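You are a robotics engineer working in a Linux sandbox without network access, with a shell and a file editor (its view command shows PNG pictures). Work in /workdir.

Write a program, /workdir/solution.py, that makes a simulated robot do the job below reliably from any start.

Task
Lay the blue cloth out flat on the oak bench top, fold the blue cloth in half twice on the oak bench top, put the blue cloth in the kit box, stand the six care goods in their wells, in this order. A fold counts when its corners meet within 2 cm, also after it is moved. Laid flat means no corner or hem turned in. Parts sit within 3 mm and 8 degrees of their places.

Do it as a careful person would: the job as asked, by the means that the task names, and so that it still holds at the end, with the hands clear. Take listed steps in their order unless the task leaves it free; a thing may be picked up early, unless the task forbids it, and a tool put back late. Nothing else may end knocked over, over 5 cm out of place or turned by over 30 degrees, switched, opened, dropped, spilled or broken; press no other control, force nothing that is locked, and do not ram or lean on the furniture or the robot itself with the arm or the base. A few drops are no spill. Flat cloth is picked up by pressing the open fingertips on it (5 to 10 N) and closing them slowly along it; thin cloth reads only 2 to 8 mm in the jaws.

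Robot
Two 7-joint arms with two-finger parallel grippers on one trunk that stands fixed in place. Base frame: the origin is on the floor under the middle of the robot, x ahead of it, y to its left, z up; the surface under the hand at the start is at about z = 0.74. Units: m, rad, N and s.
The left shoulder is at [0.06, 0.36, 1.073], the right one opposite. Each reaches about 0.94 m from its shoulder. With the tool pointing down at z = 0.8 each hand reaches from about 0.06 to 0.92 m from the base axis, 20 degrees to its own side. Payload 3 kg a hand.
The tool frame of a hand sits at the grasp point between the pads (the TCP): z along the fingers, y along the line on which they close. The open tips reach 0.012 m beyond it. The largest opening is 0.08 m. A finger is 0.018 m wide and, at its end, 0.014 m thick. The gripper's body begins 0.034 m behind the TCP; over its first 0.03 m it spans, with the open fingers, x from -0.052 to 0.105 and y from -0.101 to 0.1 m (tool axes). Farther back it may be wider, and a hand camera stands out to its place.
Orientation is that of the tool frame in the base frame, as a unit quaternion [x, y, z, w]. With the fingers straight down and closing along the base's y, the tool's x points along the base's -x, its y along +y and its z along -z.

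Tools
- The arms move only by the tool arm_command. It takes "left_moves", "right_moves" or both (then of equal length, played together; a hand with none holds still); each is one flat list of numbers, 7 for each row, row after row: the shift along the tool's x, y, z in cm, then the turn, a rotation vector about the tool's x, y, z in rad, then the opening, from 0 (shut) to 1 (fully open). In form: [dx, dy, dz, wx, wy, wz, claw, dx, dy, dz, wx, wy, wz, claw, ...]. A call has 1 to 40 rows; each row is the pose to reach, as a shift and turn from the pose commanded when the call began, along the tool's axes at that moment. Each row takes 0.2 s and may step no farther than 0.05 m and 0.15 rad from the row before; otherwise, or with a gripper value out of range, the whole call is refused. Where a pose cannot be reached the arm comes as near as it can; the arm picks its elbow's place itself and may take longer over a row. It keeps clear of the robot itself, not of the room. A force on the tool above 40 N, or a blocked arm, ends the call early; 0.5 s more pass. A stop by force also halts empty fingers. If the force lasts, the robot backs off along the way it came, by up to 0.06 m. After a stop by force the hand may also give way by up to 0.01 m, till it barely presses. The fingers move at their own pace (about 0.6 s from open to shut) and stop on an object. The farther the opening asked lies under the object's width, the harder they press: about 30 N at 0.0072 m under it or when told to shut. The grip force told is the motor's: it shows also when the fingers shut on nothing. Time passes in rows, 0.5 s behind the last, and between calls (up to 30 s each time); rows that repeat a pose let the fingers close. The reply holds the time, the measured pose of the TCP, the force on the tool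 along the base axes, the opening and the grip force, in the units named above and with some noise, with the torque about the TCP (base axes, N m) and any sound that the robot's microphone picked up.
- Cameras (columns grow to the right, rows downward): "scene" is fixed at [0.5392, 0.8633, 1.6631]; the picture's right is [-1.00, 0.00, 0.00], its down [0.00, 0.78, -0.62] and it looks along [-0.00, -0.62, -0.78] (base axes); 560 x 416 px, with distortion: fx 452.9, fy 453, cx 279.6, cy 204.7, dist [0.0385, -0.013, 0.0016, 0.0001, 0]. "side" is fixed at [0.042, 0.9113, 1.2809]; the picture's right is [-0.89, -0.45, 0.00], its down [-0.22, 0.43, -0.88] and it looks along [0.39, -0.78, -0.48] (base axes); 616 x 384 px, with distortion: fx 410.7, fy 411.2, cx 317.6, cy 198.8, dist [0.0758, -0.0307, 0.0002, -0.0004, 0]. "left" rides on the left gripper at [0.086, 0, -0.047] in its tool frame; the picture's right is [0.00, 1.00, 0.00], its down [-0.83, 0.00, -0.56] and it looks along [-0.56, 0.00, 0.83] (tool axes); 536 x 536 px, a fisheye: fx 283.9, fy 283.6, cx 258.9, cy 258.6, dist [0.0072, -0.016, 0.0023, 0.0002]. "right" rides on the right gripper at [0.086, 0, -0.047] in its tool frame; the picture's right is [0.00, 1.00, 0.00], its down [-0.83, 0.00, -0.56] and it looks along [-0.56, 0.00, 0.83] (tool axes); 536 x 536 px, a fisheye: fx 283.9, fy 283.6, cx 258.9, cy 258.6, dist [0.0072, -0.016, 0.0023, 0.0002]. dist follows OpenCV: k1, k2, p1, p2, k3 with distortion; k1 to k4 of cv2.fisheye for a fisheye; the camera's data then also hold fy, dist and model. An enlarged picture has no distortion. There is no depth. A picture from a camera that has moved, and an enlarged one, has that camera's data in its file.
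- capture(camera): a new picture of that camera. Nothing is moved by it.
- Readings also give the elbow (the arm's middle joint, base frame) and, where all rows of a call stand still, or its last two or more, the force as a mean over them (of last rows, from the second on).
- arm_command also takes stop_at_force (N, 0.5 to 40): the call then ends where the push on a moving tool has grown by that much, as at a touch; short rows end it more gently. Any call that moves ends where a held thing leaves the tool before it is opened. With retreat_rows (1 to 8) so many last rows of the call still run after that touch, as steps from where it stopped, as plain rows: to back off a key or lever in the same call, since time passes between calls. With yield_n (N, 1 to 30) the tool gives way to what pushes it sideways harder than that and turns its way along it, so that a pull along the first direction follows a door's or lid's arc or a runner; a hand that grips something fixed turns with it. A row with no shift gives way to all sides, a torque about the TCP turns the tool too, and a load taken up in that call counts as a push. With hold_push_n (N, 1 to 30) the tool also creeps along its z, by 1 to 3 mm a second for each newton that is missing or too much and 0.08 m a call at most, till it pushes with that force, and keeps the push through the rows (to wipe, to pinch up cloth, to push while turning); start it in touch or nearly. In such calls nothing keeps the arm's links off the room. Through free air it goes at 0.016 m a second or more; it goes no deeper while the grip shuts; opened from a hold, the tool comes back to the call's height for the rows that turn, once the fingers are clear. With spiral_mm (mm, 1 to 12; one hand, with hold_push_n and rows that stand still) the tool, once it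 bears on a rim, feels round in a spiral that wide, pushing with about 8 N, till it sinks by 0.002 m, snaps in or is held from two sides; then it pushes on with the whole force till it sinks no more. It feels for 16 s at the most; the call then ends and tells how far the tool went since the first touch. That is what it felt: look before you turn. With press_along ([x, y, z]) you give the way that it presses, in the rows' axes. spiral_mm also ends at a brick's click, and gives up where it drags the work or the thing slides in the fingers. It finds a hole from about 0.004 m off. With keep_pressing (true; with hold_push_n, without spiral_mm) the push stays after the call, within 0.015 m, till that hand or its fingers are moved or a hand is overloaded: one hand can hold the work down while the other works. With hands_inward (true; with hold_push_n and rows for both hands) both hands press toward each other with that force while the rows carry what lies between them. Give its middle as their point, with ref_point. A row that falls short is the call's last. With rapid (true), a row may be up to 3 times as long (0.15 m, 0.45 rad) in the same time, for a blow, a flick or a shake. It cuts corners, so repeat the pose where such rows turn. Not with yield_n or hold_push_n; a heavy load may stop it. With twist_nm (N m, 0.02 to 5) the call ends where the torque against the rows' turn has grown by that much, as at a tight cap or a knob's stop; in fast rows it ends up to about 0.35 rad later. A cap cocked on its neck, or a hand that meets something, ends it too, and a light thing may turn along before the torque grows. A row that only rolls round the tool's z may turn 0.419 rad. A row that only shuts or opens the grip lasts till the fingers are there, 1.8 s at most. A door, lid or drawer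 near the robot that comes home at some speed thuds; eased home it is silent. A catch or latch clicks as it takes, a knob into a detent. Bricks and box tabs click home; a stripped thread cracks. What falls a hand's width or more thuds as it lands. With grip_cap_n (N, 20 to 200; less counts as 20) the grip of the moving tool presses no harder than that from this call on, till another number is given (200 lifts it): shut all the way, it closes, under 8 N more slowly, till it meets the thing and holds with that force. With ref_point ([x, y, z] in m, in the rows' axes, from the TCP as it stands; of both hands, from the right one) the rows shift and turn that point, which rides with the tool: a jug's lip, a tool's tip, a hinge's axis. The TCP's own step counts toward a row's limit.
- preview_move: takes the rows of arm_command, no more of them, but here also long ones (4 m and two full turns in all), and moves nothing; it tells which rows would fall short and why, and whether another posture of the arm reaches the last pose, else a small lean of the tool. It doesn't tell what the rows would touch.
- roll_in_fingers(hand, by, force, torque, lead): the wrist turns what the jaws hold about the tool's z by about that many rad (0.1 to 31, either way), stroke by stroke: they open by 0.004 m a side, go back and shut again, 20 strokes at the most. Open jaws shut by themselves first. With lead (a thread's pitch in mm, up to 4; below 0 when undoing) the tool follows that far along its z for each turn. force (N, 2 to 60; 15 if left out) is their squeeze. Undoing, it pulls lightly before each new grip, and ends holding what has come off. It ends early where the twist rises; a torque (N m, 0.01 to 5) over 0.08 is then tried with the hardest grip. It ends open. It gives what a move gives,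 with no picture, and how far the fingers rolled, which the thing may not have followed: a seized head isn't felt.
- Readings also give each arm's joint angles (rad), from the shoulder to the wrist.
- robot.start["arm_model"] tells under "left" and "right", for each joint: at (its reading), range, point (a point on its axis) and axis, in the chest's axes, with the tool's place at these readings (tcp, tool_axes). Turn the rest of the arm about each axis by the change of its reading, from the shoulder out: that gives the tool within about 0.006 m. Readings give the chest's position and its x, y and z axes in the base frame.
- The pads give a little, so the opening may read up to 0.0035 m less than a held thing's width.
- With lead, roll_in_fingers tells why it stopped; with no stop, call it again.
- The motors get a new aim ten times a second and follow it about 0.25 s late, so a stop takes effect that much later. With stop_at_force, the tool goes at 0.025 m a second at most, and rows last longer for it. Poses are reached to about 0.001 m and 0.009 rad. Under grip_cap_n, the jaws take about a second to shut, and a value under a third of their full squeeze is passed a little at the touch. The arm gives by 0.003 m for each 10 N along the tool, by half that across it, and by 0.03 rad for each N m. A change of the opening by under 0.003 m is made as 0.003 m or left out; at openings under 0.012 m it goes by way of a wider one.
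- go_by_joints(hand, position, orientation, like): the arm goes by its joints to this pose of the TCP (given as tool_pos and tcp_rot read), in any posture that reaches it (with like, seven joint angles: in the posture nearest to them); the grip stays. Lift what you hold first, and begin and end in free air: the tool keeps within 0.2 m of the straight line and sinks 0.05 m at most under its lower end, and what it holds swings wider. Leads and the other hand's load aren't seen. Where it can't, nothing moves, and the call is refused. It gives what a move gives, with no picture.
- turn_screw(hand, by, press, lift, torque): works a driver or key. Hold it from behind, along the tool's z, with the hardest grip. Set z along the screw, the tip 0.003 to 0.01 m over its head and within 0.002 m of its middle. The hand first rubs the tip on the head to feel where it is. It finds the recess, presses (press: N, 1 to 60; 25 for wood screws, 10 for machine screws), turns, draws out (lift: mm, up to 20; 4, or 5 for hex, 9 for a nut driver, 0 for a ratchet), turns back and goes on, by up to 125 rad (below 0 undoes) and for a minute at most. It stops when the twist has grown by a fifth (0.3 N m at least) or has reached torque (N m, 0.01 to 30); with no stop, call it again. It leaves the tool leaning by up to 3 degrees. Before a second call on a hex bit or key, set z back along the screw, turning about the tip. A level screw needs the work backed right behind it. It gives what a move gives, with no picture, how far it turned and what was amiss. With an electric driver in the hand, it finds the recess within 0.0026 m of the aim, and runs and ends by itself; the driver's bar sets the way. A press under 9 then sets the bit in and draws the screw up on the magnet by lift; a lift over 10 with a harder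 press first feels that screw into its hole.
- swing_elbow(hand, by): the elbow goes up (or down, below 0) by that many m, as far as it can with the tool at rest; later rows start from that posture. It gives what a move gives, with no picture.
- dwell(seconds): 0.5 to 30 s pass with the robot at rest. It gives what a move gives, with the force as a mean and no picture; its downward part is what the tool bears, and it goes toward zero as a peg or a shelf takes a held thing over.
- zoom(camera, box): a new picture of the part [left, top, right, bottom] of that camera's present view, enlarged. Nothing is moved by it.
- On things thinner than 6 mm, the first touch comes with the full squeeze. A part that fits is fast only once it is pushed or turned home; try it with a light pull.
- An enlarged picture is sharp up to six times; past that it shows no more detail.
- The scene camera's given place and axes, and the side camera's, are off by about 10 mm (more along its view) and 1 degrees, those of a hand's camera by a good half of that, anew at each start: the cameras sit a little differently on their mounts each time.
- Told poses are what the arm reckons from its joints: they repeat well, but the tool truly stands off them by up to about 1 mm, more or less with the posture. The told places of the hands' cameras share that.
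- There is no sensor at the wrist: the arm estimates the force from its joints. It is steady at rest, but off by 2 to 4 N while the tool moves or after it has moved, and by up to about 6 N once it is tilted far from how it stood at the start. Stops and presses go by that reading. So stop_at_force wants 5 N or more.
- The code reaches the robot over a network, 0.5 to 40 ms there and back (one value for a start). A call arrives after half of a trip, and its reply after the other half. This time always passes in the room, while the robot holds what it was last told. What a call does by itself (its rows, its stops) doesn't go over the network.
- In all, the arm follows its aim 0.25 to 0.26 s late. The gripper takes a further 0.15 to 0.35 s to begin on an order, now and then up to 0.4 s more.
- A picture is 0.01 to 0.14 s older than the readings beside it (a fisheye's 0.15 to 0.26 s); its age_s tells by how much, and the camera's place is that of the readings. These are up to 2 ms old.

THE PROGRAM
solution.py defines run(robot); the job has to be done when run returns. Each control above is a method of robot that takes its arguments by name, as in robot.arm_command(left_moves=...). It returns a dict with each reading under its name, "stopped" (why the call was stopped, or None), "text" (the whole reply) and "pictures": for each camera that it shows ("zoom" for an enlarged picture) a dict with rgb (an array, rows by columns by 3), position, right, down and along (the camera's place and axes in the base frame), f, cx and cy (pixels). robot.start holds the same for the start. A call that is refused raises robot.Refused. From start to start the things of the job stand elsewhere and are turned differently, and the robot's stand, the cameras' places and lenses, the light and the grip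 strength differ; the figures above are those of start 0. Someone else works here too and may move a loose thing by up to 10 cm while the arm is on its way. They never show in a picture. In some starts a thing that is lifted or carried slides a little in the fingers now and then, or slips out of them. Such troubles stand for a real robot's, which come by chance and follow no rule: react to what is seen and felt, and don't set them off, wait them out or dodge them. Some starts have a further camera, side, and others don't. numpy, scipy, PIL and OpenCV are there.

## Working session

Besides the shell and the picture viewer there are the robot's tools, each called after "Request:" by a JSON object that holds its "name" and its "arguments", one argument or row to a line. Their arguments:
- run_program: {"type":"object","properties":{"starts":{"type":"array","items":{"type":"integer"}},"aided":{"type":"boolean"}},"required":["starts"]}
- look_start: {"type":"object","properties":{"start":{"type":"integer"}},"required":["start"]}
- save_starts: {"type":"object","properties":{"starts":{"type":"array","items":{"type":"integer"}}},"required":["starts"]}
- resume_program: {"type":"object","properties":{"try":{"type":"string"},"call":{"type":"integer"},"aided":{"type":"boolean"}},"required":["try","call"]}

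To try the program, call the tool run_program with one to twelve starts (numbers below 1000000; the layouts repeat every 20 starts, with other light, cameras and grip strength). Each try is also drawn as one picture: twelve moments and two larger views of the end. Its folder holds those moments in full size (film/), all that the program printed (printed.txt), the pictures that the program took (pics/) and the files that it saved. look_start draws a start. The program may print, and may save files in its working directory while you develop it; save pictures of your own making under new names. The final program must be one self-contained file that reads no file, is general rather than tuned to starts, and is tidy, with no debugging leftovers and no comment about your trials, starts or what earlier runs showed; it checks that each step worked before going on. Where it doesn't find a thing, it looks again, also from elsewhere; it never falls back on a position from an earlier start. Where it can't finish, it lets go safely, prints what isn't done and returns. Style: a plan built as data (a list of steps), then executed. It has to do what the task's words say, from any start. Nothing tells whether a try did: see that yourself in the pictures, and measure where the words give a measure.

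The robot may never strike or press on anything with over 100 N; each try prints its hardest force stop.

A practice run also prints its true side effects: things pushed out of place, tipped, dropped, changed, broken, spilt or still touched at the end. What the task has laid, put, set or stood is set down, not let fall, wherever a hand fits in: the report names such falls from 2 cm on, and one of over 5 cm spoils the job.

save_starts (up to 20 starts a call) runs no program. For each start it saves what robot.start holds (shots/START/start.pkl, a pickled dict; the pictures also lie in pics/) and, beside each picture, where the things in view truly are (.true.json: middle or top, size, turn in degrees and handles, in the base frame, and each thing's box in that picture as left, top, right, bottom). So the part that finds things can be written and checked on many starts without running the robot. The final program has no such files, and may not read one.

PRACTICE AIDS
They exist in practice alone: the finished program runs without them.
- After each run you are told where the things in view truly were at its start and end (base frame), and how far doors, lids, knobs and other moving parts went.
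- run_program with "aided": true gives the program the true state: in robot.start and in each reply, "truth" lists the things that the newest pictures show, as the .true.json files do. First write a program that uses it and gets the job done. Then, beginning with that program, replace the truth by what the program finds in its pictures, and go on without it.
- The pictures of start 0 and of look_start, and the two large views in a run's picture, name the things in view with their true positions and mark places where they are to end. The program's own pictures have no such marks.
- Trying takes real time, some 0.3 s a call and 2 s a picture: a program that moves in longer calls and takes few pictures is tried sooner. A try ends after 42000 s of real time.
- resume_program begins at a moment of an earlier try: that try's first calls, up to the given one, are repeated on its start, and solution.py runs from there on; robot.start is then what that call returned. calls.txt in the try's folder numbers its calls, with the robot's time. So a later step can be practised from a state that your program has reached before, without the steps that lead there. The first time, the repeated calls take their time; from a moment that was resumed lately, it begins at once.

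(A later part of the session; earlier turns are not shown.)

```bash
cd /workdir && cat src/a_core.py src/h_plan.py; cat build.sh; cat dev/w.py dev/res.py dev/full.py
```

```text
"""Spread a cloth, fold it twice, put it in the kit box and stand six care goods in their wells."""
from collections import Counter, namedtuple
from contextlib import suppress
from functools import partial
from itertools import chain, permutations, product

import cv2
import numpy as np
from scipy.optimize import least_squares, minimize
from scipy.spatial.transform import Rotation

HANDS = ("left", "right")
SHOULDER = {"left": np.array([0.06, 0.36, 1.073]), "right": np.array([0.06, -0.36, 1.073])}
SIDE = {"left": 1, "right": -1}
UPPER_ARM, FOREARM = 0.3266, 0.3928
ELBOW_KINKS = (0.2554, 0.2116)  # how far these two stand off the arm's line when the joints read 0
BENCH_Z = 0.74
TIP = 0.012                     # the fingertips reach this far beyond the TCP
FULL_GAP = 0.08
CLEAR_Z = 0.90                  # a TCP this high passes over everything on the bench
CAMERA_ON_TOOL = np.array([0.086, 0.0, -0.047])

# yaw: the way the hand's camera faces; lean: the way the fingers point (rad); gap: jaw opening
Pose = namedtuple("Pose", "x y z yaw lean_x lean_y gap", defaults=(0.0, 0.0, 0.0, FULL_GAP))


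class Trouble(Exception):
    """A motion or a step did not come out as planned."""


# ---------------------------------------------------------------- geometry

def unit(angle):
    return np.array([np.cos(angle), np.sin(angle)])


def heading(v):
    return float(np.arctan2(v[1], v[0]))


def norm(v):
    return np.linalg.norm(v, axis=-1)


def wrap(angle, centre=0.0, period=2 * np.pi):
    return (angle - centre + period / 2) % period - period / 2 + centre


def turned(v, angle):
    return np.asarray(v) @ np.array([unit(angle), unit(angle + np.pi / 2)])


def at_height(xy, z):
    xy = np.asarray(xy, float)
    return np.concatenate([xy, np.broadcast_to(z, xy.shape[:-1])[..., None]], -1)


def xy_of(pose):
    return np.array(pose[:2])


def shifted(pose, by, dz=0.0):
    return pose._replace(x=pose.x + by[0], y=pose.y + by[1], z=pose.z + dz)


def rotation_of(pose):
    return (Rotation.from_rotvec([pose.lean_y, -pose.lean_x, 0])
            * Rotation.from_euler("z", pose.yaw) * Rotation.from_quat([0, 1, 0, 0]))


def middle_yaw(hand, xy):
    """The yaw at which the last joint is in the middle of its range."""
    return heading(np.asarray(xy) - SHOULDER[hand][:2]) - SIDE[hand] * np.pi / 4


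def wrist_of(hand, pose):
    """From the shoulder to the wrist, with the elbow up."""
    along = rotation_of(pose).apply([0, 0, 1])
    flange = np.array(pose[:3]) - 0.21 * along - SHOULDER[hand]
    outward = at_height(unit(heading(flange)), 0.0)
    outward -= along * (outward @ along)
    return flange - 0.088 * outward / norm(outward)


def posture(hand, pose):
    """The joint angles for a pose, with the elbow over the line from the shoulder to the hand; rough if it leans aside."""
    def angle(a, b, opposite):
        return np.arccos(np.clip((a * a + b * b - opposite ** 2) / (2 * a * b), -1, 1))

    wrist, outward = wrist_of(hand, pose), heading(xy_of(pose) - SHOULDER[hand][:2])
    shoulder = np.arctan2(wrist[:2] @ unit(outward), wrist[2]) - angle(UPPER_ARM, norm(wrist), FOREARM) - ELBOW_KINKS[0]
    elbow = np.pi - angle(UPPER_ARM, FOREARM, norm(wrist)) + sum(ELBOW_KINKS)
    return [-SIDE[hand] * outward, shoulder, 0, elbow, 0, np.pi - shoulder - elbow - unit(outward) @ pose[4:6],
            SIDE[hand] * (pose.yaw - outward)]


def in_reach(hand, pose):
    return (0.222 < norm(wrist_of(hand, pose)) < 0.70 and abs(pose.yaw - middle_yaw(hand, pose[:2])) < 2.65
            and posture(hand, pose)[5] > -0.55)


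def within_reach(hand, pose):
    """The pose, leant towards or away from the shoulder as little as it takes to reach it."""
    outward = unit(heading(xy_of(pose) - SHOULDER[hand][:2]))
    for lean in sorted(np.arange(-0.7, 0.9, 0.05), key=abs):
        leant = pose._replace(lean_x=pose.lean_x + lean * outward[0], lean_y=pose.lean_y + lean * outward[1])
        if 0.235 < norm(wrist_of(hand, leant)) < 0.69:
            return leant
    return pose


def arm_balls(hand, pose):
    """Balls that cover a hand and its forearm, as rows of x, y, z and radius."""
    on_tool = np.array([(0, y, -0.065, 0.04) for y in np.linspace(-0.07, 0.07, 5)]
                       + [(x, 0, -0.055, 0.027) for x in (-0.028, 0.05, 0.085)]
                       + [(0, 0, z, 0.055) for z in (-0.13, -0.17, -0.21, -0.25)])
    wrist = wrist_of(hand, pose)
    sag = np.sqrt(max(0.365 ** 2 - norm(wrist / 2) ** 2, 0.0))
    forearm = SHOULDER[hand] + np.linspace(wrist, 0.45 * wrist + [0, 0, sag], 8)
    return np.vstack([np.c_[rotation_of(pose).apply(on_tool[:, :3]) + pose[:3], on_tool[:, 3]],
                      at_height(forearm, 0.098)])


def room_between(a, b):
    """The least room between two sets of balls."""
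    return (norm(a[:, None, :3] - b[:, :3]) - a[:, 3:] - b[:, 3]).min()


def pitched(xy, z, yaw, pitch, gap=FULL_GAP):
    """A pose whose fingers lean about the line on which they close; above 0 away from the camera."""
    return Pose(*xy, z, yaw, *(pitch * unit(yaw)), gap)


def pitch_of(pose):
    return float(unit(pose.yaw) @ pose[4:6])


def hand_points(pose):
    """Points over the underside of a hand: fingers, body and camera."""
    fingers = [(x, side * (pose.gap / 2 + t * thick), z) for x in (-0.009, 0.009) for side in (-1, 1)
               for t in (0, 0.5, 1) for z, thick in ((TIP, 0.014), (-0.008, 0.014), (-0.022, 0.026))]
    body = list(product(np.linspace(-0.033, 0.033, 5), np.linspace(-0.103, 0.103, 14), [-0.034]))
    stalks = list(product([-0.052, 0.066, 0.085, 0.105], [-0.025, 0, 0.025], [-0.034]))
    wrist = [(*(0.06 * unit(a)), -0.12) for a in np.arange(8) * np.pi / 4]
    return rotation_of(pose).apply(fingers + body + stalks + wrist) + pose[:3]


def clearance(pose, posts, walls):
    """The least room between a hand and the walls or upright posts (rows of x, y, radius, top)."""
    points = hand_points(pose)
    room = np.maximum(norm(points[:, None, :2] - posts[:, :2]) - posts[:, 2], points[:, 2:] - posts[:, 3])
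    return min(room.min(initial=1.0), walls[0] - points[:, 0].max(), points[:, 1].min() - walls[1],
               points[:, 2].min(where=np.arange(len(points)) >= 36, initial=1.0) - BENCH_Z)


def camera_place(pose):
    return rotation_of(pose).apply(CAMERA_ON_TOOL) + pose[:3]


def view_pose(hand, xy, yaw, height, lean=0.3):
    """The pose that puts the hand's camera at this height as nearly over xy as it gets, looking nearly straight down."""
    pose = pitched((0, 0), 0, yaw, -lean)
    x, y, z = at_height(xy, BENCH_Z + height) - camera_place(pose)
    pose = pose._replace(x=x, y=y, z=z)
    outward = unit(heading(xy_of(pose) - SHOULDER[hand][:2]))
    nearby = (shifted(pose, by * outward) for by in sorted(np.arange(-0.7, 0.3, 0.01), key=abs))
    return next((near for near in nearby if 0.25 < norm(wrist_of(hand, near)) < 0.67), pose)


# ---------------------------------------------------------------- cameras

OAK = np.array([190.0, 155.0, 110.0])


def balanced(rgb):
    """The picture, smoothed a little and scaled so that the bench top has its usual colour."""
    image = cv2.GaussianBlur(np.asarray(rgb, np.float32), (0, 0), 0.7)
    r, g, b = np.moveaxis(image, -1, 0)
    oak = (r > 50) & (r > g) & (g > 1.08 * b) & (r > 1.25 * b)
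    gain = OAK / np.median(image[oak], axis=0) if oak.sum() > 500 else 1.0
    return (image * gain).astype(np.float32)


def warmth(colour):
    """About 0.26 on oak, near 0 on grey things, below 0 on blue ones."""
    return (colour[..., 0] - colour[..., 2]) / (colour[..., 0] + colour[..., 2] + 10)


def largest_blob(mask):
    _, labels, stats, _ = cv2.connectedComponentsWithStats(mask.astype(np.uint8))
    return labels == 1 + np.argmax(stats[1:, cv2.CC_STAT_AREA]) if len(stats) > 1 else labels > 0


def outlines(mask, low, grain):
    """The outer outlines of a plan's mask, as places, with their areas."""
    found = cv2.findContours(mask.astype(np.uint8), cv2.RETR_EXTERNAL, cv2.CHAIN_APPROX_NONE)[0]
    return [(c[:, 0, ::-1] * grain + low, cv2.contourArea(c) * grain ** 2) for c in found]


class View:
    """A picture of a hand's fisheye camera, with the means to go between pixels and places."""

    def __init__(self, picture, mount=np.zeros(6)):
        self.picture = picture
        self.colour = balanced(picture["rgb"])
        self.hsv = cv2.cvtColor(self.colour, cv2.COLOR_RGB2HSV)
        self.focal = np.array([picture["f"], picture.get("fy", picture["f"])])
        self.centre = np.array([picture["cx"], picture["cy"]])
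        self.lens = np.r_[picture["dist"][::-1], 1.0]
        self.remount(mount)

    def remount(self, mount):
        """Corrects the told camera place by a shift and a turn, both in the camera's axes."""
        told = np.array([self.picture[k] for k in ("right", "down", "along")], float).T
        self.origin = np.array(self.picture["position"], float) + told @ mount[:3]
        self.axes = told @ Rotation.from_rotvec(mount[3:]).as_matrix()

    def pixels(self, points):
        d = (np.asarray(points, float) - self.origin) @ self.axes
        r = np.maximum(norm(d[..., :2]), 1e-9)
        angle = np.minimum(np.arctan2(r, d[..., 2]), 1.5)
        bent = angle * np.polyval(self.lens, angle ** 2)
        return self.centre + self.focal * d[..., :2] * (bent / r)[..., None]

    def rays(self, pixels):
        d = (np.asarray(pixels, float) - self.centre) / self.focal
        bent = np.maximum(norm(d), 1e-9)
        angle = bent
        for _ in range(5):
            angle = bent / np.polyval(self.lens, angle ** 2)
        return at_height(d * (np.sin(angle) / bent)[..., None], np.cos(angle)) @ self.axes.T

    def places(self, pixels, z):
        """Where the rays of these pixels meet the level plane at height z."""
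        rays = self.rays(pixels)
        return self.origin[:2] + rays[..., :2] * (z - self.origin[2]) / np.minimum(rays[..., 2:], -1e-3)

    def sample(self, image, points):
        """The values of an image-sized array at a two-dimensional array of points."""
        uv = self.pixels(points).astype(np.float32)
        return cv2.remap(image, uv[..., 0], uv[..., 1], cv2.INTER_LINEAR)

    def plan(self, low, high, z, grain):
        """The level plane at height z seen from above: cell [i, j] lies at low + grain * (i, j)."""
        grid = np.meshgrid(*(np.arange(a, b, grain) for a, b in zip(low, high)), indexing="ij")
        return self.sample(self.colour, at_height(np.stack(grid, -1), z))


# ---------------------------------------------------------------- arms

class Arms:
    """Moves the hands through poses given in the base frame and keeps the latest readings."""

    def __init__(self, robot):
        self.robot = robot
        self.readings = dict(robot.start)
        self.asked_gap = {h: FULL_GAP if self.gap(h) > FULL_GAP / 2 else 0.0 for h in HANDS}
        self.mount = {h: np.zeros(6) for h in HANDS}
        self.walls = (np.inf, -np.inf)          # x of the wall ahead, y of the wall on the right

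    def call(self, control, **arguments):
        try:
            reply = getattr(self.robot, control)(**arguments)
        except self.robot.Refused as refusal:
            raise Trouble(f"{control} was refused: {refusal}")
        self.readings.update(reply)
        return reply

    def clock(self):
        return float(self.readings["clock"])

    def gap(self, hand):
        return float(self.readings[hand + "_opening"])

    def force(self, hand):
        return np.array(self.readings[hand + "_force"], float)

    def pose(self, hand):
        position = self.readings[hand + "_tool_pos"]
        rotation = Rotation.from_quat(self.readings[hand + "_tcp_rot"])
        along = rotation.apply([0, 0, 1])
        lean = unit(heading(along)) * np.arctan2(norm(along[:2]), -along[2])
        upright = Rotation.from_rotvec([-lean[1], lean[0], 0]) * rotation
        yaw = wrap(heading(upright.apply([-1, 0, 0])), middle_yaw(hand, position[:2]))
        return Pose(*position, yaw, *lean, self.asked_gap[hand])

    def span(self):
        return norm(xy_of(self.pose("left")) - xy_of(self.pose("right")))

    def look(self, hand):
        return View(self.call("capture", camera=hand)["pictures"][hand], self.mount[hand])

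    def rows(self, hand, poses):
        now = self.pose(hand)
        back = rotation_of(now).inv()
        return [round(float(v), 5) for p in poses
                for v in (*back.apply(np.subtract(p[:3], now[:3])) * 100,
                          *(back * rotation_of(p)).as_rotvec(), np.clip(p.gap / FULL_GAP, 0, 1))]

    def move(self, ways, step=0.045, lead=0, rest=0, **options):
        """Takes each hand through its list of poses, together. Returns why it stopped, or None."""
        last = {h: self.pose(h) for h in ways}
        paths = {h: [last[h]] * lead for h in ways}
        for i in range(max(map(len, ways.values()))):
            goal = {h: way[min(i, len(way) - 1)] for h, way in ways.items()}
            change = {h: np.subtract(goal[h], last[h]) for h in ways}
            count = int(np.ceil(max(max(norm(c[:3]) / step, norm(c[3:6]) / 0.13) for c in change.values())))
            if count == 0 and (i == 0 or any(c[6] for c in change.values())):
                count = 1
            for h in ways:
                paths[h] += [Pose(*(last[h] + change[h] * (k + 1) / count))._replace(gap=goal[h].gap)
                             for k in range(count)]
            last = goal
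        paths = {h: path + path[-1:] * rest for h, path in paths.items()}
        rows = 40 if all(np.ptp([p.yaw for p in path]) < 2.6 for path in paths.values()) else 20
        for i in range(0, max(map(len, paths.values())), rows):
            part = {h: path[i:i + rows] for h, path in paths.items()}
            reply = self.call("arm_command", **{h + "_moves": self.rows(h, part[h]) for h in ways}, **options)
            self.asked_gap.update({h: part[h][-1].gap for h in ways})
            if reply["stopped"]:
                return reply["stopped"]
        return None

    def go(self, ways, within=0.015, **options):
        """Like move, but the hands have to arrive."""
        stopped = self.move(ways, **options)
        if stopped:
            raise Trouble(f"stopped on the way: {stopped}")
        for hand, way in ways.items():
            miss = np.subtract(self.pose(hand), way[-1])
            if norm(miss[:3]) > within or norm(miss[3:6]) > 10 * within:
                raise Trouble(f"the {hand} hand fell short")

    def route(self, hand, goal):
        """Up, off the walls, round the shoulder rather than past it, and down to the goal."""
        def inside(pose):
            return pose._replace(x=min(pose.x, self.walls[0] - 0.14), y=max(pose.y, self.walls[1] + 0.14))

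        start, end = (p._replace(z=max(p.z, CLEAR_Z)) for p in (self.pose(hand), goal))
        half = Pose(*np.add(inside(start), inside(end)) / 2)._replace(gap=goal.gap)
        out = [xy_of(p) - SHOULDER[hand][:2] for p in (half, start, end)]
        detour = max(0.0, min(0.36, (norm(out[1]) + norm(out[2])) / 2) - norm(out[0]))
        return [start, inside(start), shifted(half, unit(heading(out[0])) * detour), inside(end), end, goal]

    def travel(self, goals, **options):
        self.go({h: self.route(h, goal) for h, goal in goals.items()}, **options)

    def reach(self, goal, **options):
        """Takes the right hand there. Beside the wall it turns first, by its joints: turning on the way swings the elbow out."""
        start, inside = self.route("right", goal)[:2]
        turn = goal.yaw - middle_yaw("right", goal[:2]) - inside.yaw + middle_yaw("right", inside[:2])
        if self.has_strayed("right") or abs(turn) > 0.6 and self.walls[1] > SHOULDER["right"][1] - 0.3:
            inside = inside._replace(z=max(inside.z, CLEAR_Z + 0.04))
            self.go({"right": [start, inside]}, **options)
            self.by_joints("right", inside._replace(yaw=inside.yaw + turn))
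        self.travel({"right": goal}, **options)

    def has_strayed(self, hand):
        """Whether the elbow is off to one side."""
        return abs(self.readings[hand + "_joint angles"][2]) > 0.45

    def by_joints(self, hand, pose):
        with suppress(Trouble):
            self.call("go_by_joints", hand=hand, position=[float(v) for v in pose[:3]],
                      orientation=rotation_of(pose).as_quat().tolist(), like=[float(v) for v in posture(hand, pose)])

    def look_from(self, hand, poses):
        """A picture of this hand's camera, once the hands are at about these poses, high over the bench."""
        self.travel(poses, within=0.06, rest=1)
        view = self.look(hand)
        for moved in filter(self.has_strayed, poses):
            self.by_joints(moved, self.pose(moved))
        return view

    def park_left(self):
        if norm(np.subtract(self.pose("left"), parked("left"))[:4]) > 0.05:
            self.travel({"left": parked("left")}, within=0.06)

    def part_hands(self):
        """Moves the hands up and away from each other, as far as they will go."""
        across = unit(heading(xy_of(self.pose("left")) - xy_of(self.pose("right")))) + [0, 1]
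        for hand in HANDS * 2:
            self.move({hand: [shifted(self.pose(hand), 0.02 * SIDE[hand] * across, 0.03)]})

    def set_gap(self, hands, gap, **options):
        self.move({h: [self.pose(h)._replace(gap=gap)] for h in hands}, **options)


def parked(hand):
    return Pose(0.56, 0.38 * SIDE[hand], 1.02)



# ---------------------------------------------------------------- the plan

# undo: how to let go after a failure; back: how many steps earlier to begin again; vital: later steps depend on it
Step = namedtuple("Step", "name action undo tries back vital", defaults=(3, 0, True))


def make_plan(arms):
    room = Room(arms)
    goods, cloth = Goods(arms, room), Cloth(arms, room)
    spreader, folder = Spreader(cloth), Folder(cloth)
    return [
        Step("look over the bench", room.survey, arms.part_hands),
        *[Step(f"get the {good.name} out of the cloth's way", partial(goods.clear_away, good), goods.let_go,
               tries=5, vital=False) for good in GOODS],
        Step("lay the cloth out flat", spreader.spread, cloth.let_go, tries=1),
        Step("fold the cloth in half", folder.fold_first, cloth.let_go, tries=20, back=1),
        Step("fold the cloth in half again", folder.fold_second, cloth.let_go, tries=20, back=2),
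        Step("put the cloth in the kit box", folder.stow, cloth.let_go, tries=20, back=3),
        *[Step(f"stand the {good.name} in its well", partial(goods.stand_in_well, good), goods.let_go,
               tries=5, vital=False) for good in GOODS],
        Step("have every good in its well", goods.check_all, goods.let_go, tries=4, back=len(GOODS), vital=False),
        Step("have the cloth still folded in the box", partial(folder.check_stowed, 0.016), arms.part_hands,
             tries=2, vital=False),
    ]


def execute(plan):
    """Takes the steps in their order, repeating those that fail. Returns the names of those not done."""
    failures, done, index = Counter(), set(), 0
    while index < len(plan):
        step = plan[index]
        try:
            step.action()
            done.add(index)
            index += 1
        except Trouble as trouble:
            print(f"could not {step.name}: {trouble}")
            with suppress(Trouble):
                step.undo()
            failures[index] += 1
            done -= set(range(index - step.back, index + 1)) if step.vital else {index}
            if failures[index] < step.tries:
                index -= step.back
            elif step.vital:
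                break
            else:
                failures[index] = 0
                index += 1
    return [step.name for index, step in enumerate(plan) if index not in done]


def run(robot):
    arms = Arms(robot)
    left_undone = execute(make_plan(arms))
    with suppress(Trouble):
        arms.travel({hand: parked(hand) for hand in HANDS})
    print("not done: " + "; ".join(left_undone) if left_undone else "the job is done")
#!/bin/sh
cd /workdir; F=""; for n in "$@"; do F="$F dev/$n.py"; done; cat src/[a-y]*.py dev/hooks.py $F > solution.py; python3 lint.py
def corners(): return np.array(_TR['blue cloth']['own_corners'])
def plies(c,way):
    o=np.argsort(-c[:,:2]@way); (Lb,Ub),(Lt,Ut)=[sorted(e,key=lambda i:c[i,2]) for e in(o[:2],o[2:])]; return Ub,Lb,Lt,Ut
def tell(tag,o,way,hung=False):
    c=corners(); Ub,Lb,Lt,Ut=o; f=lambda d:[int(round(1000*(-d[2] if hung else -d[:2]@way))),int(round(1000*d[:2]@turned(way,np.pi/2)))]
    log('RES',tag,o,[f(c[i]-c[Lb]) for i in(Ub,Lt,Ut)],'z',np.int32(1000*(c[list(o),2]-.74)),'gap',int(1000*norm(c[:,None,:2]-c[:,:2]).max()),'top',_TR['blue cloth']['top_z'])
def peek(a,tag):
    TAG[0]=tag; a.call('capture',camera='scene')
def run(robot):
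    V.update(variant()); g=V.get; a,room,C=rebuild(robot,g('base','039_start54')); way=unit(-np.pi/2); F=Folder(C)
    TAG[0]='see'; s=C.see(room.work); o=plies(corners(),way)
    centre,lines=s.middle_lines(); line=min(lines,key=norm); ridge=wrap(heading(line),0,np.pi); u=unit(ridge); gap=g('gap',FULL_GAP)
    if g('two'):
        half=g('half',.05)
        poses={h:over_bench(pitched(centre+SIDE[h]*half*u,0,wrap(ridge+(np.pi if h=='left' else 0),middle_yaw(h,centre)),g('pitch',.4),gap),HOVER) for h in HANDS}
    else: poses=C.pinch_one('left',centre+g('off',0)*u,ridge,gap)
    C.come_down(poses); C.rub(dict.fromkeys(poses,STILL),g('narrow',.028),7,g('force',20),lead=6,rest=4); C.lift(poses,g('up',.016),step=.006,rest=1); a.set_gap(poses,0.)
    log('hold',[a.gap(h) for h in poses]); poses={h:a.pose(h) for h in poses}
    peek(a,'gath'); log('RES gath',np.int32(1000*(corners()[list(o)]-[*centre,.74])).tolist())
    end=np.array([centre[0]+g('off',0),0.]); start=end-way*g('sweep',.29); w=a.span()+g('taut',.002) if g('two') else None
    a.go(C.carry(poses,[(middle_of(poses),.17,0),(start,.17,-ridge)],w),step=.025,rest=2)
    peek(a,'hang'); tell('hang',o,way,True)
    a.go(C.carry(poses,[(start,.16,-ridge),(end-.13*way,.105,-ridge),(end-.015*way,.03,-ridge),(end,.021,-ridge)],w),step=.025)
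    peek(a,'laid'); tell('laid',o,way)
    a.set_gap(poses,.02); C.rise(poses); TAG[0]='see'; s=C.see(end-.06*way); report('f2',s); tell('f2',o,way)

def report(tag,s=None):
    t=_TR['blue cloth']; c=np.array(t['own_corners'])
    log('SHAPE',tag,*(('area',round(s.area/CLOTH_SIDE**2,3),'frame',np.int32(norm(np.array(s.sides))*1000),'miss',int(s.missing*1000),*((np.int32(s.spans(1)*1000),np.int32(s.spans(2)[:2]*1000)) if s.is_nearly_square() else ()),*(('tips',[round(t.short*1000) for t in s.tips()]) if s.lies_open() else ())) if s else ()),'| open',t['lies_open'],'top',t['top_z'],np.int32([1000*norm(c[i]-c[j]) for i,j in((0,1),(1,2),(2,3),(3,0),(0,2),(1,3))]),np.int32(np.round((c-c.mean(0))[:,:2]*1000)).tolist())
def rebuild(robot,base,gaps=None):
    import glob,re
    a=Arms(robot); room=Room(a); d=f'/workdir/runs/{base}'
    for h in HANDS: a.mount[h]=_pickle.load(open(sorted(glob.glob(f'{d}/snap*see*_{h}.pkl'))[-1],'rb'))['mount']
    l=[l for l in open(d+'/log.txt') if l.startswith('edges')][0]; v=np.array(list(map(float,re.findall(r'-?\d+\.\d*',l))))
    room.edges,room.bay,room.work=v[:4],v[4:6],v[6:8]; a.walls=(v[1]+.005,v[2]-.005)
    room.wells={g:room.bay+[0,-.145] for g in GOODS}
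    for f in sorted(glob.glob(f'{d}/snap*.pkl')):
        for t in _pickle.load(open(f,'rb'))['truth'] or []: _TR[t['name']]=t
    room.goods={g:np.array(_TR[g.name]['centre'][:2]) for g in GOODS}
    C=Cloth(a,room); C.shape=True
    a.asked_gap={h:a.gap(h) if a.gap(h)>.01 else 0.0 for h in HANDS}
    return a,room,C
def variant():
    import fcntl
    with open('/workdir/queue.txt','r+') as f:
        fcntl.flock(f,fcntl.LOCK_EX); L=f.read().strip().split('\n'); f.seek(0); f.truncate(); f.write('\n'.join(L[1:]))
    log('VARIANT',L[0]); return eval('dict('+L[0]+')')
import sys as _sys
V={}
def minutes(): return (_time.time()-_T0)/60
def safely(fn,*a,**k):
    try: fn(*a,**k)
    except Late: raise
    except Exception as e: log('HOOKERR',repr(e))
def after(owner,name,fn):
    f=getattr(owner,name) if owner else globals()[name]
    def g(*a,**k):
        r=f(*a,**k); safely(fn,r,*a,**k); return r
    setattr(owner,name,g) if owner else globals().__setitem__(name,g)
def before(owner,name,fn):
    f=getattr(owner,name)
    def g(*a,**k): safely(fn,*a,**k); return f(*a,**k)
    setattr(owner,name,g)
def found(good,p):
    t=_TR.get(good.name)
    if t: log('found',good.name,'stands' if stands(p) else 'lies','fit',round(p.fit,2),'err',np.round((middle_of_good(good,p)-t['centre'])*1000,1),'tilt',t.get('tilt'),round(np.degrees(np.arccos(p.axis[2]))),'yaw',t.get('yaw'),round(np.degrees(heading(p.axis))))
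_K=[0]; _ACT=['']
def _seen(s,*a,**k):
    who=_sys._getframe(3).f_code.co_name; up=_sys._getframe(4).f_code.co_name
    tag={'check_halves':'f1' if up=='fold_first' else 'f1u','check_stowed':'box','fold_second':'f2'}.get(who)
    if not tag: tag=_K[0]; _K[0]+=1
    if 'blue cloth' in _TR: report(tag,s)
after(Cloth,'see',_seen)
after(Room,'survey',lambda r,s:log('edges',s.edges,'bay',s.bay,'work',s.work))
after(None,'locate',lambda r,v,g,*a:found(g,r))
after(None,'fit_slide',lambda r,v,g,f:log('slide',round((r.foot-f)[2]*1000),'fit',round(r.fit,2)))
after(Room,'follow_box',lambda r,*a,**k:log('follow',r))
after(None,'fit_level',lambda r,s,p:_sys._getframe(3).f_code.co_name=='hover_over' and found(s[0].good,r))
before(Goods,'grip',lambda s,pl,p,h:log('pick',h.good.name,np.array(p[:6]),h[1:]))
before(Goods,'release',lambda s:log('release',np.array(s.arms.pose('right')[:3])))
before(Cloth,'check_hold',lambda s,hs:log('hold',{h:s.arms.gap(h) for h in hs}))
before(Spreader,'stroke',lambda s,e:_ACT.__setitem__(0,('BRUSH ' if max(t.short for t in e)>BLUNT else 'SMOOTH ')+str([round(t.short*1000) for t in e])+f' D={norm(e[0].xy-e[1].xy)*1000:.0f}'))
after(Cloth,'gather',lambda r,s,p:log('GATHER',s.arms.gap('left'),np.array(p['left'][:4])))
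before(Spreader,'tow',lambda s,sh,aloft:_ACT.__setitem__(0,f'TOW {aloft}'))
before(Spreader,'stretch_and_lay',lambda s,sh,p,o:_ACT.__setitem__(0,f'LAY {o} {s.stalls}'))
def _down(s,poses,*a): log(_ACT[0] or 'DOWN',[np.array(p[:4]) for p in (poses or {}).values()]); _ACT[0]=''
before(Cloth,'come_down',_down)
def print(*a): _print(*a); log('TROUBLE' if a[0].startswith('while') else 'FAILED' if a[0].startswith('could') else 'RESULT',*a)
class Late(Exception): pass
def _late(*a):
    if minutes()>V.get('limit',85): raise Late
before(Spreader,'rehang',_late); before(Spreader,'stroke',_late)
def traced(plan):
    def act(step):
        log('STEP',step.name,'call',_N[0]); TAG[0]='see_'+'-'.join(step.name.split()[:3:2]+step.name.split()[-1:]); step.action()
    return [s._replace(action=partial(act,s)) for s in plan]
def topple(a,room,G,C,seed):
    R='right'; rng=np.random.default_rng(seed)
    s=C.see(); poses=C.pinch_one('left',s.middle,0.,.05,(0,.5,-.5,1,-1)); C.pinch(poses); a.go(C.carry(poses,[(s.middle,.2,0),(room.work+[0,.38],.1,0),(room.work+[0,.38],.04,0)])); a.set_gap(['left'],.05)
    for k,g in enumerate(GOODS):
        TAG[0]='top'
        try:
            G.pick(g,G.find(g)); p=a.pose(R); xy=xy_of(p)+(room.wells[g]-xy_of(p))*rng.uniform(.2,1.1); xy[0]=max(xy[0],room.edges[0]+.15)
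            a.reach(within_reach(R,pitched(xy,.85,p.yaw,.5,0.))); a.set_gap([R],.07); a.call('dwell',seconds=2); a.look(R); log('LYING',_TR[g.name])
        except Trouble as e: log('TOPPLE',e)
def run(robot):
    V.update(variant()); a=Arms(robot); plan=make_plan(a); room=plan[0].action.__self__; G=plan[-2].action.__self__; C=plan[7].action.__self__.cloth; plan=traced(plan)
    try:
        if V.get('topple'): execute(plan[:1]); topple(a,room,G,C,V['topple']); log('UNDONE',execute(plan[-8:-1]))
        elif V.get('quick'): execute(plan[:1]); C.see(); log('UNDONE',execute(plan[-3:-2]))
        else: log('UNDONE',execute(plan))
    except Late: log('LATE')
    a.travel({h:parked(h) for h in HANDS}); a.call('capture',camera='scene')
    for g in GOODS: t=_TR[g.name]; log('END',g.name,t['centre'],t.get('tilt'),np.round((t['centre'][:2]-room.wells[g])*1000))
    report('end')
```

```bash
cd /workdir && cat src/d_shape.py src/e_room.py; cat mock.py | head -120; cat t56.py
```

```text
# ---------------------------------------------------------------- the cloth's outline

CLOTH_SIDE = 0.285
BLUNT = 0.0095                  # a corner that falls this short is turned in
STEP = 0.002                    # between the points of an outline

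# inward: heading of the bisector; squareness: near 1 for a right angle with straight legs
Vertex = namedtuple("Vertex", "index xy inward angle squareness")
# xy: where two hems would meet; short: how far before that the cloth ends
Tip = namedtuple("Tip", "xy outward short")


def cross(a, b):
    return a[..., 0] * b[..., 1] - a[..., 1] * b[..., 0]


class Shape:
    """The outline of the cloth from above, counter-clockwise."""

    def __init__(self, outline):
        ring = np.vstack([outline, outline[:1]])
        run = np.r_[0, np.cumsum(norm(np.diff(ring, axis=0)))]
        points = np.array([np.interp(np.arange(0, run[-1], STEP), run, column) for column in ring.T]).T
        area = cross(points, np.roll(points, -1, 0)).sum() / 2
        self.points, self.area = points[::int(np.sign(area))], abs(area)
        self.share = self.area / CLOTH_SIDE ** 2
        moments = cv2.moments(np.float32(self.points))
        self.middle = np.array([moments["m10"], moments["m01"]]) / moments["m00"]
        self.frame = frame = cv2.boxPoints(cv2.minAreaRect(np.float32(self.points * 1000))) / 1000
        self.centre = frame.mean(0)
        self.sides = sorted((frame[1] - frame[0], frame[2] - frame[1]), key=norm)
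        self.missing = norm(frame[:, None] - self.points).min(1).max()      # of the worst corner of the frame
        self.vertices = self.find_vertices()
        self.corners = [max(self.vertices, key=lambda v: v.xy @ (corner - self.centre), default=None) for corner in frame]

    def stretch(self, first, last):
        return self.points[np.arange(first, last + 1) % len(self.points)]

    def find_vertices(self, leg=14):
        ahead, behind = (np.roll(self.points, k, 0) - self.points for k in (-leg, leg))
        angle = np.arctan2(cross(ahead, behind), (ahead * behind).sum(1)) % (2 * np.pi)
        sharpest = np.min([np.roll(angle, k) for k in range(-leg, leg + 1)], axis=0)
        vertices = []
        for i in np.flatnonzero((angle == sharpest) & (angle < 2.4)):
            legs = [self.stretch(i + 2, i + 25), self.stretch(i - 25, i - 2)[::-1]]
            opening = (heading(legs[1][-1] - legs[1][0]) - heading(legs[0][-1] - legs[0][0])) % (2 * np.pi)
            squareness = np.exp(-((opening - np.pi / 2) / 0.35) ** 2 - (max(map(bulge, legs)) / 0.005) ** 2)
            vertices.append(Vertex(i, self.points[i], heading(ahead[i]) + angle[i] / 2, angle[i], squareness))
        return vertices

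    def bulge_between(self, a, b):
        """How far the outline strays from the straight line between two vertices, on the nearer way round."""
        i, j = sorted((a.index, b.index))
        return min(bulge(self.stretch(i, j)), bulge(self.stretch(j, i + len(self.points))))

    def spans(self, apart):
        """The lengths between corners that are so many apart: 1 for the hems, 2 for the diagonals."""
        places = np.array([corner.xy for corner in self.corners])
        return norm(places - np.roll(places, -apart, 0))

    def lies_open(self):
        """Whether it all but fills a rectangle of about its own size."""
        short, long = norm(np.array(self.sides))
        return (self.share > 0.68 and self.area > 0.86 * short * long and long < CLOTH_SIDE + 0.035
                and len(self.vertices) >= 4 and self.missing < 0.06)

    def is_nearly_square(self):
        return self.lies_open() and self.share > 0.86 and self.spans(1).min() > 0.17

    def tip_at(self, corner):
        """Extends the two hems near a corner of the frame until they meet."""
        outward = unit(heading(corner - self.centre))
        away = norm(self.points - corner)
        near = self.points[np.abs(away - max(0.075, 0.04 + 1.45 * away.min())) < 0.03]
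        hems = [near[side * cross(near - corner, outward) > 0] for side in (1, -1)]
        (p, u), (q, v) = ((hem.mean(0), np.linalg.svd(hem - hem.mean(0))[2][0]) for hem in hems)
        meet = p + u * cross(q - p, v) / cross(u, v)
        return Tip(meet, outward, float(((meet - self.points) @ outward).min()))

    def tips(self):
        return [self.tip_at(corner) for corner in self.frame]

    def flaps(self):
        """The tips at which a cloth that lies open is turned in."""
        return [tip for tip in self.tips() if tip.short > BLUNT] if self.lies_open() else []

    def middle_lines(self):
        """The middle of the four corners, and the two lines that join the middles of opposite hems."""
        places = np.array([corner.xy for corner in self.corners])
        middles = (places + np.roll(places, -1, 0)) / 2
        return places.mean(0), middles[:2] - middles[2:]

    def is_flat(self, slack):
        """Whether all four tips show, and no hem or diagonal is short by more than this."""
        return (self.is_nearly_square() and self.share > 0.93 and max(tip.short for tip in self.tips()) < BLUNT
                and max(corner.angle for corner in self.corners) < 2.0 and self.spans(1).min() > CLOTH_SIDE - slack
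                and self.spans(2).min() > np.sqrt(2) * (CLOTH_SIDE - slack))

    def is_oblong(self, short, long, within):
        """Whether it fills a rectangle of this size out to its corners."""
        size = norm(np.array(self.sides))
        return bool(len(self.vertices) >= 4 and np.abs(size - [short, long]).max() < within
                    and self.missing < within + 0.004 and self.area > (size[0] - within) * (size[1] - within))

    def is_pack(self, within):
        """Whether it is the square that four quarters make when they lie on each other."""
        return self.is_oblong(CLOTH_SIDE / 2, CLOTH_SIDE / 2, within) and self.missing < within + 0.0015


def bulge(points):
    chord = points[-1] - points[0]
    return np.abs(cross(points - points[0], chord)).max() / max(norm(chord), 1e-6)


def leg_towards(vertex, other):
    """The heading of that leg of a vertex which points more towards the other vertex."""
    return vertex.inward + vertex.angle / 2 * np.sign(wrap(heading(other.xy - vertex.xy) - vertex.inward))


def pair_merit(shape, a, b):
    """How likely two vertices are the ends of one hem."""
    length = norm(a.xy - b.xy)
    hem = np.exp(-(shape.bulge_between(a, b) / 0.025) ** 2 - ((length - CLOTH_SIDE + 0.005) / 0.03) ** 2)
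    pointed = sum(min(2.4 - vertex.angle, 0.8) for vertex in (a, b))
    in_line = sum(np.exp(-(wrap(leg_towards(v, w) - heading(w.xy - v.xy)) / 0.35) ** 2) for v, w in ((a, b), (b, a)))
    return a.squareness + b.squareness + 2 * hem + 0.5 * pointed + 0.4 * in_line + 2 * (1 - abs(length / CLOTH_SIDE - 1))

# ---------------------------------------------------------------- what is where

BAY_FROM_WELLS = 0.145          # from the middle of the wells to the middle of the cloth's compartment
BAY_SIDE = 0.182
BOX_TOP_Z = 0.766


class Room:
    """The bench, the box, the goods and the bystanders, as last seen."""

    def __init__(self, arms):
        self.arms = arms
        self.edges = None           # near x, far x, right y, left y
        self.wells = {}             # good -> place of its well
        self.bay = None             # middle of the cloth's compartment
        self.goods = {}             # good -> place
        self.seated = set()
        self.bystanders = np.zeros((0, 4))
        self.work = None            # middle of the square on which the cloth is worked

    def survey(self):
        """Looks over the bench with both hands, and calibrates their cameras on its edges."""
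        arms = self.arms
        views = {h: [arms.look(h)] for h in HANDS}
        for x, y, yaw, height in ((0.54, 0.30, 0.0, 0.42), (0.62, 0.24, np.pi / 2, 0.29), (0.53, 0.26, np.pi, 0.39)):
            arms.travel({h: view_pose(h, (x, y * SIDE[h]), -SIDE[h] * yaw, height) for h in HANDS}, rest=1)
            for h in HANDS:
                views[h].append(arms.look(h))
        arms.mount, self.edges = calibrate(views)
        arms.walls = (self.edges[1] + 0.005, self.edges[2] - 0.005)
        views = views["left"] + views["right"]
        self.measure_box(self.find_box(views[4:]))
        self.look_for_goods(views)
        self.bystanders = self.find_bystanders(views)
        left_of_box = self.bay[1] + BAY_SIDE / 2 + 0.055 + CLOTH_SIDE / 2
        self.work = np.array([max(self.edges[0] + 0.04 + CLOTH_SIDE / 2, 0.55), max(left_of_box, 0.08)])

    def look_down(self, xy, yaw, height, lean=0.3):
        """A picture of the right hand's camera from over this place."""
        self.arms.reach(view_pose("right", xy, yaw, height, lean), within=0.06, rest=1)
        return self.arms.look("right")

    def find_box(self, views):
        """Roughly where the wells are, in these views or else in closer ones."""
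        closer = (self.look_down((self.edges[0] + x, y), 0.0, 0.27) for y in (-0.4, -0.2, 0.0) for x in (0.2, 0.35))
        for view in chain(views, closer):
            wells = find_wells(view, self.edges[[0, 2]], self.edges[[1, 3]], 0.001)
            if len(wells) >= 4:
                return np.median(wells[:, :2], axis=0)
        raise Trouble("the wells are not in view")

    def measure_box(self, around):
        """Looks at the wells from several sides, which also refines the right camera's mount."""
        arms, views, sightings = self.arms, [], []
        arms.park_left()
        for yaw, back in ((np.pi, 0.0), (np.pi / 2, 0.0), (0.0, 0.0), (0.0, 0.07), (np.pi / 4, 0.02), (2.3, 0.04)):
            arms.reach(pitched(around - back * unit(yaw), 0.91, yaw, 0), within=0.06, rest=1)
            view = arms.look("right")
            wells = find_wells(view, around - 0.22, around + 0.22)
            if len(wells) == len(GOODS):
                around = wells[:, :2].mean(0)
                views.append(view)
                sightings.append(wells)
            if len(views) == 4:
                break
        if len(views) < 3:
            raise Trouble("the six wells were not seen from several sides")
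        arms.mount["right"], places = refine_mount(views, sightings, arms.mount["right"])
        self.wells = dict(zip(sorted(GOODS, key=lambda good: good.width), places))
        across = np.linalg.svd(places - places.mean(0))[2][1]
        bays = places.mean(0) + BAY_FROM_WELLS * np.array([across, -across])
        colours = sum(warmth(view.sample(view.colour, at_height(bays[None], BENCH_Z))[0]) for view in views)
        self.bay = bays[np.argmin(colours)]

    def find_bystanders(self, views, grain=0.005):
        """Posts round whatever hides the oak from every view, besides the cloth, the box and the goods."""
        low, high = self.edges[[0, 2]] + 0.02, self.edges[[1, 3]] - 0.02
        plans = np.array([view.plan(low, high, BENCH_Z, grain) for view in views])
        oak = (warmth(plans) > 0.12) & (warmth(plans) < 0.42)
        blue = (warmth(plans) < -0.12) & (plans[..., 1] > plans[..., 0])
        disc = cv2.getStructuringElement(cv2.MORPH_ELLIPSE, (9, 9))
        cloth = cv2.dilate((~oak.any(0) & (blue.sum(0) > 1)).astype(np.uint8), disc)
        hidden = cv2.morphologyEx((~oak.any(0) & (cloth == 0)).astype(np.uint8), cv2.MORPH_OPEN, disc)
        known = np.array([self.bay, self.wells_middle(), *self.goods.values()])
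        rims = [rim[::2] for rim, _ in outlines(hidden, low, grain) if norm(rim.mean(0) - known).min() > 0.08]
        return np.array([[*xy, 0.006, BENCH_Z + 0.10] for rim in rims for xy in rim]).reshape(-1, 4)

    def wells_middle(self):
        return np.mean(list(self.wells.values()), axis=0)

    def box_heading(self):
        return heading(self.wells_middle() - self.bay)

    def follow_box(self, view, least=1):
        """Moves the box, as remembered, onto the empty wells in this view. Returns how far, or None if too few show."""
        seen = find_wells(view, self.wells_middle() - 0.2, self.wells_middle() + 0.2)
        empty = [good for good in GOODS if good not in self.seated]
        known = np.array([self.wells[good] for good in empty]).reshape(-1, 2)
        alike = np.abs(seen[:, 2:] - [good.width + WELL_PLAY for good in empty]) < 0.003
        options = []
        for (i, k), turn in product(np.argwhere(alike), np.arange(-0.6, 0.61, 0.02)):
            moved = turned(known - known[k], turn) + seen[i, :2]
            near = alike * np.maximum(0.005 - norm(seen[:, None, :2] - moved), 0)
            change = 0.01 * norm(moved - known).mean() + 0.005 * abs(turn)
            options.append((near.sum() - change, turn, np.argwhere(near > 0).tolist()))
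        _, turn, pairs = max(options, default=(0, 0, []))
        if len(pairs) < least:
            return None
        now, before = (places[index, :2] for places, index in zip((seen, known), np.transpose(pairs)))

        def follow(xy):
            return turned(xy - before.mean(0), turn) + now.mean(0)

        self.bay = follow(self.bay)
        self.wells = {good: follow(xy) for good, xy in self.wells.items()}
        self.wells.update({empty[k]: seen[i, :2] for i, k in pairs})
        self.goods.update({good: self.wells[good] for good in self.seated})
        return norm(now - before).max()

    def look_at_box(self):
        """Finds the box again while its wells are empty."""
        for yaw, height in ((np.pi / 2, 0.26), (0.0, 0.36), (np.pi, 0.36)):
            if self.follow_box(self.look_down(self.wells_middle(), yaw, height), least=4) is not None:
                return
        raise Trouble("the box is not to be seen")

    def look_for_goods(self, views, goods=GOODS):
        """Updates the places of the goods that these views show; returns those that they don't."""
        found = {good: find_good(views, good, self.edges) for good in goods}
        self.goods.update({good: xy for good, xy in found.items() if xy is not None})
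        return [good for good, xy in found.items() if xy is None]

    def overview(self, good):
        """Looks for the loose goods from high up, and from elsewhere too, until this one has been seen."""
        near, (_, y) = self.edges[0], self.wells_middle()
        last = self.goods.get(good, self.bay)
        self.arms.park_left()
        for xy, yaw, height in (((max(near + 0.22, 0.5), y + 0.05), 0.0, 0.37), ((near + 0.25, y + 0.3), 0.0, 0.37),
                                (last - [0.08, 0], 0.0, 0.26), ((near + 0.15, y + 0.1), np.pi / 2, 0.37),
                                (last + [0, 0.08], np.pi / 2, 0.26), ((near + 0.3, y - 0.05), np.pi, 0.37)):
            view = self.look_down(xy, yaw, height, 0.4)
            if good not in self.look_for_goods([view], [g for g in GOODS if g not in self.seated]):
                return
        raise Trouble(f"the {good.name} is not to be seen")

    def beyond_box(self, xy):
        """How far outside the box's rim that is; below 0 inside."""
        along, across = turned(xy - self.bay, -self.box_heading())
        return max(abs(across), -along, along - 0.11) - 0.097

    def by_box(self, xy):
        """Whether a fallen good there may rest on the box, or lean on it."""
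        return self.beyond_box(xy) < 0.03

    def floors_at(self, xy):
        """The heights on which a good may stand about there."""
        in_bay = (xy - self.bay) @ unit(self.box_heading()) < BAY_SIDE / 2
        inside = [BENCH_Z + 0.005, BENCH_Z + 0.012] if in_bay else [WELL_FLOOR_Z, INSERT_Z]
        return [BENCH_Z] * int(self.beyond_box(xy) > -0.008) + inside * int(self.beyond_box(xy) < 0.003)

    def floor_under(self, good, point):
        """The height down to which the fingers may go at this point on the axis of a fallen good."""
        posts = self.posts(but=good)
        tops = posts[(norm(posts[:, :2] - point[:2]) < 0.015) & (posts[:, 3] < point[2] + 0.004), 3]
        seen = point[2] - good.width / 2 + 0.002
        raised = self.by_box(point[:2]) and seen > tops.max(initial=BENCH_Z) + 0.005
        return seen if raised else tops.max(initial=BENCH_Z)

    def posts(self, but=None):
        """Everything that stands on the bench, as upright posts."""
        rows = [[*xy, good.width / 2, BENCH_Z + good.height + 0.004 * (good in self.seated)]
                for good, xy in self.goods.items() if good != but]
        for u, v in product(np.arange(-0.09, 0.201, 0.01), np.arange(-0.09, 0.091, 0.01)):
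            rim = max(-u, abs(v), u - 0.11) > 0.085
            if rim or u > 0.085:
                rows.append([*(self.bay + turned((u, v), self.box_heading())), 0.006, BOX_TOP_Z if rim else INSERT_Z])
        return np.concatenate([rows, self.bystanders])

    def clearance(self, pose, but=None):
        posts = self.posts(but)
        return clearance(pose, posts[norm(posts[:, :2] - xy_of(pose)) < 0.16], self.arms.walls)

    def goods_clearance(self, pose):
        posts = self.posts()
        return clearance(pose, posts[posts[:, 3] > BOX_TOP_Z], self.arms.walls)

    def in_cloths_way(self, xy):
        """Whether a good there would stand on the work square, or between it and the box."""
        return xy[1] > self.work[1] - 0.26 or (abs(xy[0] - self.bay[0]) < 0.12 and xy[1] > self.bay[1] - 0.09)

from off import *
from scipy.spatial.transform import Rotation as Rot
S.log=lambda *a:None; S.report=lambda *a:None; S.hang=lambda *a:None; S.V={'pair':1,'force':9}
class Robot:
    class Refused(Exception): pass
    def __init__(s):
        s.start={'clock':0}; s.bad=[]; s.rows=0; s.near={}
        for h in S.HANDS:
            p=S.parked(h); s.start.update({h+'_tool_pos':list(p[:3]),h+'_tcp_rot':[0,1,0,0],h+'_opening':.08,h+'_force':[0,0,0],h+'_joint angles':[0]*7})
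        s.st=dict(s.start)
    def go_by_joints(s,hand,position,orientation,like):
        s.st.update({hand+'_tool_pos':position,hand+'_tcp_rot':orientation}); s.joints=getattr(s,'joints',0)+1; return dict(s.st,stopped=None)
    def arm_command(s,**k):
        H=[h for h in S.HANDS if h+'_moves' in k]; R={h:Rot.from_quat(s.st[h+'_tcp_rot']) for h in H}; p={h:np.array(s.st[h+'_tool_pos']) for h in H}
        r={h:np.array(k[h+'_moves']).reshape(-1,7) for h in H}
        for h in H:
            z=np.r_[np.zeros((1,7)),r[h]]; Q=Rot.from_rotvec(z[:,3:6]); assert len(r[h])<=40 and S.norm(np.diff(z[:,:3],axis=0)).max()<=5 and (Q[:-1].inv()*Q[1:]).magnitude().max()<=.15
        for i in range(1 if 'stop_at_force' in k else len(r[H[0]])):
            for h in H:
                q=r[h][i]
                s.st.update({h+'_tool_pos':list(p[h]+R[h].apply(q[:3]/100)),h+'_tcp_rot':(R[h]*Rot.from_rotvec(q[3:6])).as_quat().tolist(),h+'_opening':max(q[6]*.08,.002)})
                s.arms.readings.update(s.st); P=s.arms.pose(h); w=S.norm(S.wrist_of(h,P))
                if not S.in_reach(h,P): s.bad.append((s.tag,h,np.round(P[:4],2).tolist(),round(w,3)))
            s.near[s.tag]=min(s.near.get(s.tag,1),S.room_between(*[S.arm_balls(h,s.arms.pose(h)) for h in S.HANDS]))
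        return dict(s.st,stopped=None)
def rect(c,a,b,ang=0,cut=0):
    P=[(-a/2,-b/2),(a/2,-b/2)]+([(a/2,b/2-cut),(a/2-cut,b/2)] if cut else [(a/2,b/2)])+[(-a/2,b/2)]
    return S.Shape(S.turned(np.array(P),ang)+c)
def world(sid):
    T=true(sid); R=Robot(); a=S.Arms(R); R.arms=a; room=S.Room(a); b=np.array(T['oak bench top'].get('top',T['oak bench top'].get('centre'))[:2])
    room.edges=np.array([b[0]-.35,b[0]+.35,b[1]-.6,b[1]+.6]); a.walls=(room.edges[1]+.005,room.edges[2]-.005); a.look=lambda h:None
    room.bay=np.array([room.edges[0]+.263,room.edges[2]+.42]); room.wells={g:room.bay+[0,-.145] for g in S.GOODS}
    room.work=np.array([max(room.edges[0]+.04+.1425,.55),max(room.bay[1]+.091+.055+.1425,.08)])
    room.goods={g:np.array(T[g.name]['centre'][:2]) for g in S.GOODS if g.name in T}
    room.moved=[g for g,xy in room.goods.items() if room.in_cloths_way(xy)]
    for g in room.moved: del room.goods[g]
    room.look_at_box=lambda:None
    return R,a,room
if __name__=='__main__':
  for sid in range(20):
    try: R,a,room=world(sid)
    except KeyError as e: print(sid,'no',e); continue
    C=S.Cloth(a,room); Sp=S.Spreader(C); F=S.Folder(C); w=room.work; nxt=[None]; C.outline_in=lambda v:nxt[0]
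    mid=np.array([max(w[0],.6),w[1]+.02]); W=rect(w,.28,.28); PK=np.array([room.bay[0],max(room.bay[1]+.171,0)+.06])
    ops=[('see',C.see,W),('sm1',lambda:(Sp.stroke(Sp.next_stroke(rect(w,.275,.275))),C.see()),W),('sm2',lambda:(Sp.stroke(Sp.next_stroke(rect(w,.275,.275))),C.see()),W),*[(f'br{k}',lambda k=k:(Sp.stroke(Sp.next_stroke(rect(w,.28,.28,k*1.57,.04))),C.see()),W) for k in range(4)],('flip',lambda:(Sp.rehang(rect(w,.28,.28,0,.02)),C.see()),W),('lay',lambda:(Sp.rehang(rect(w,.22,.28,3.1,.04)),C.see()),W),
         ('lay2',lambda:(Sp.rehang(rect(w,.22,.28,3.1,.04)),C.see()),W),('towbox',lambda:(Sp.tow(rect(room.bay,.14,.14),0),C.see()),W),('towmid',lambda:(Sp.tow(rect(w,.14,.14),0),C.see()),W),
         ('f1',lambda:(setattr(C,'shape',rect(w,.283,.283,.05)),F.fold_first()),rect(w,.144,.286,-.05)),('f2',lambda:(setattr(F,'check_halves',lambda:None),F.fold_second()),rect(PK,.146,.146,.05)),('stow',F.stow,rect(room.bay,.146,.146))]
    out=[]
    for tag,f,n in ops:
        R.tag=tag; nxt[0]=n
        try: f()
        except S.Trouble as e: out.append((tag,str(e)))
    worst={}
    for t,h,p,wd in R.bad: worst[t,h]=(p,wd)
    print(sid,room.bay,w,len(room.moved),out,worst,{k:round(v,3) for k,v in R.near.items() if v<.028})
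from off import *
for work in ((.55,.08),(.55,.17),(.57,.08),(.62,.12)):
  for sl in (.45,.6):
    way=S.unit(np.pi+sl); end=np.array(work)+[-.075,0]; u=S.unit(np.pi/2+sl); o=[]
    for xy,h in((end-.26*way,.17),(end-.22*way,.17),(end-.13*way,.105),(end,.021)):
        P={k:S.within_reach(k,S.Pose(*(xy+S.SIDE[k]*.12*u),.74+h,-S.SIDE[k]*np.pi/2+sl)) for k in S.HANDS}
        o.append((round(float(S.norm(np.array(P['right'][4:6]))),2),int(1000*S.room_between(*(S.arm_balls(k,p) for k,p in P.items())))))
    print(work,sl,o)
```

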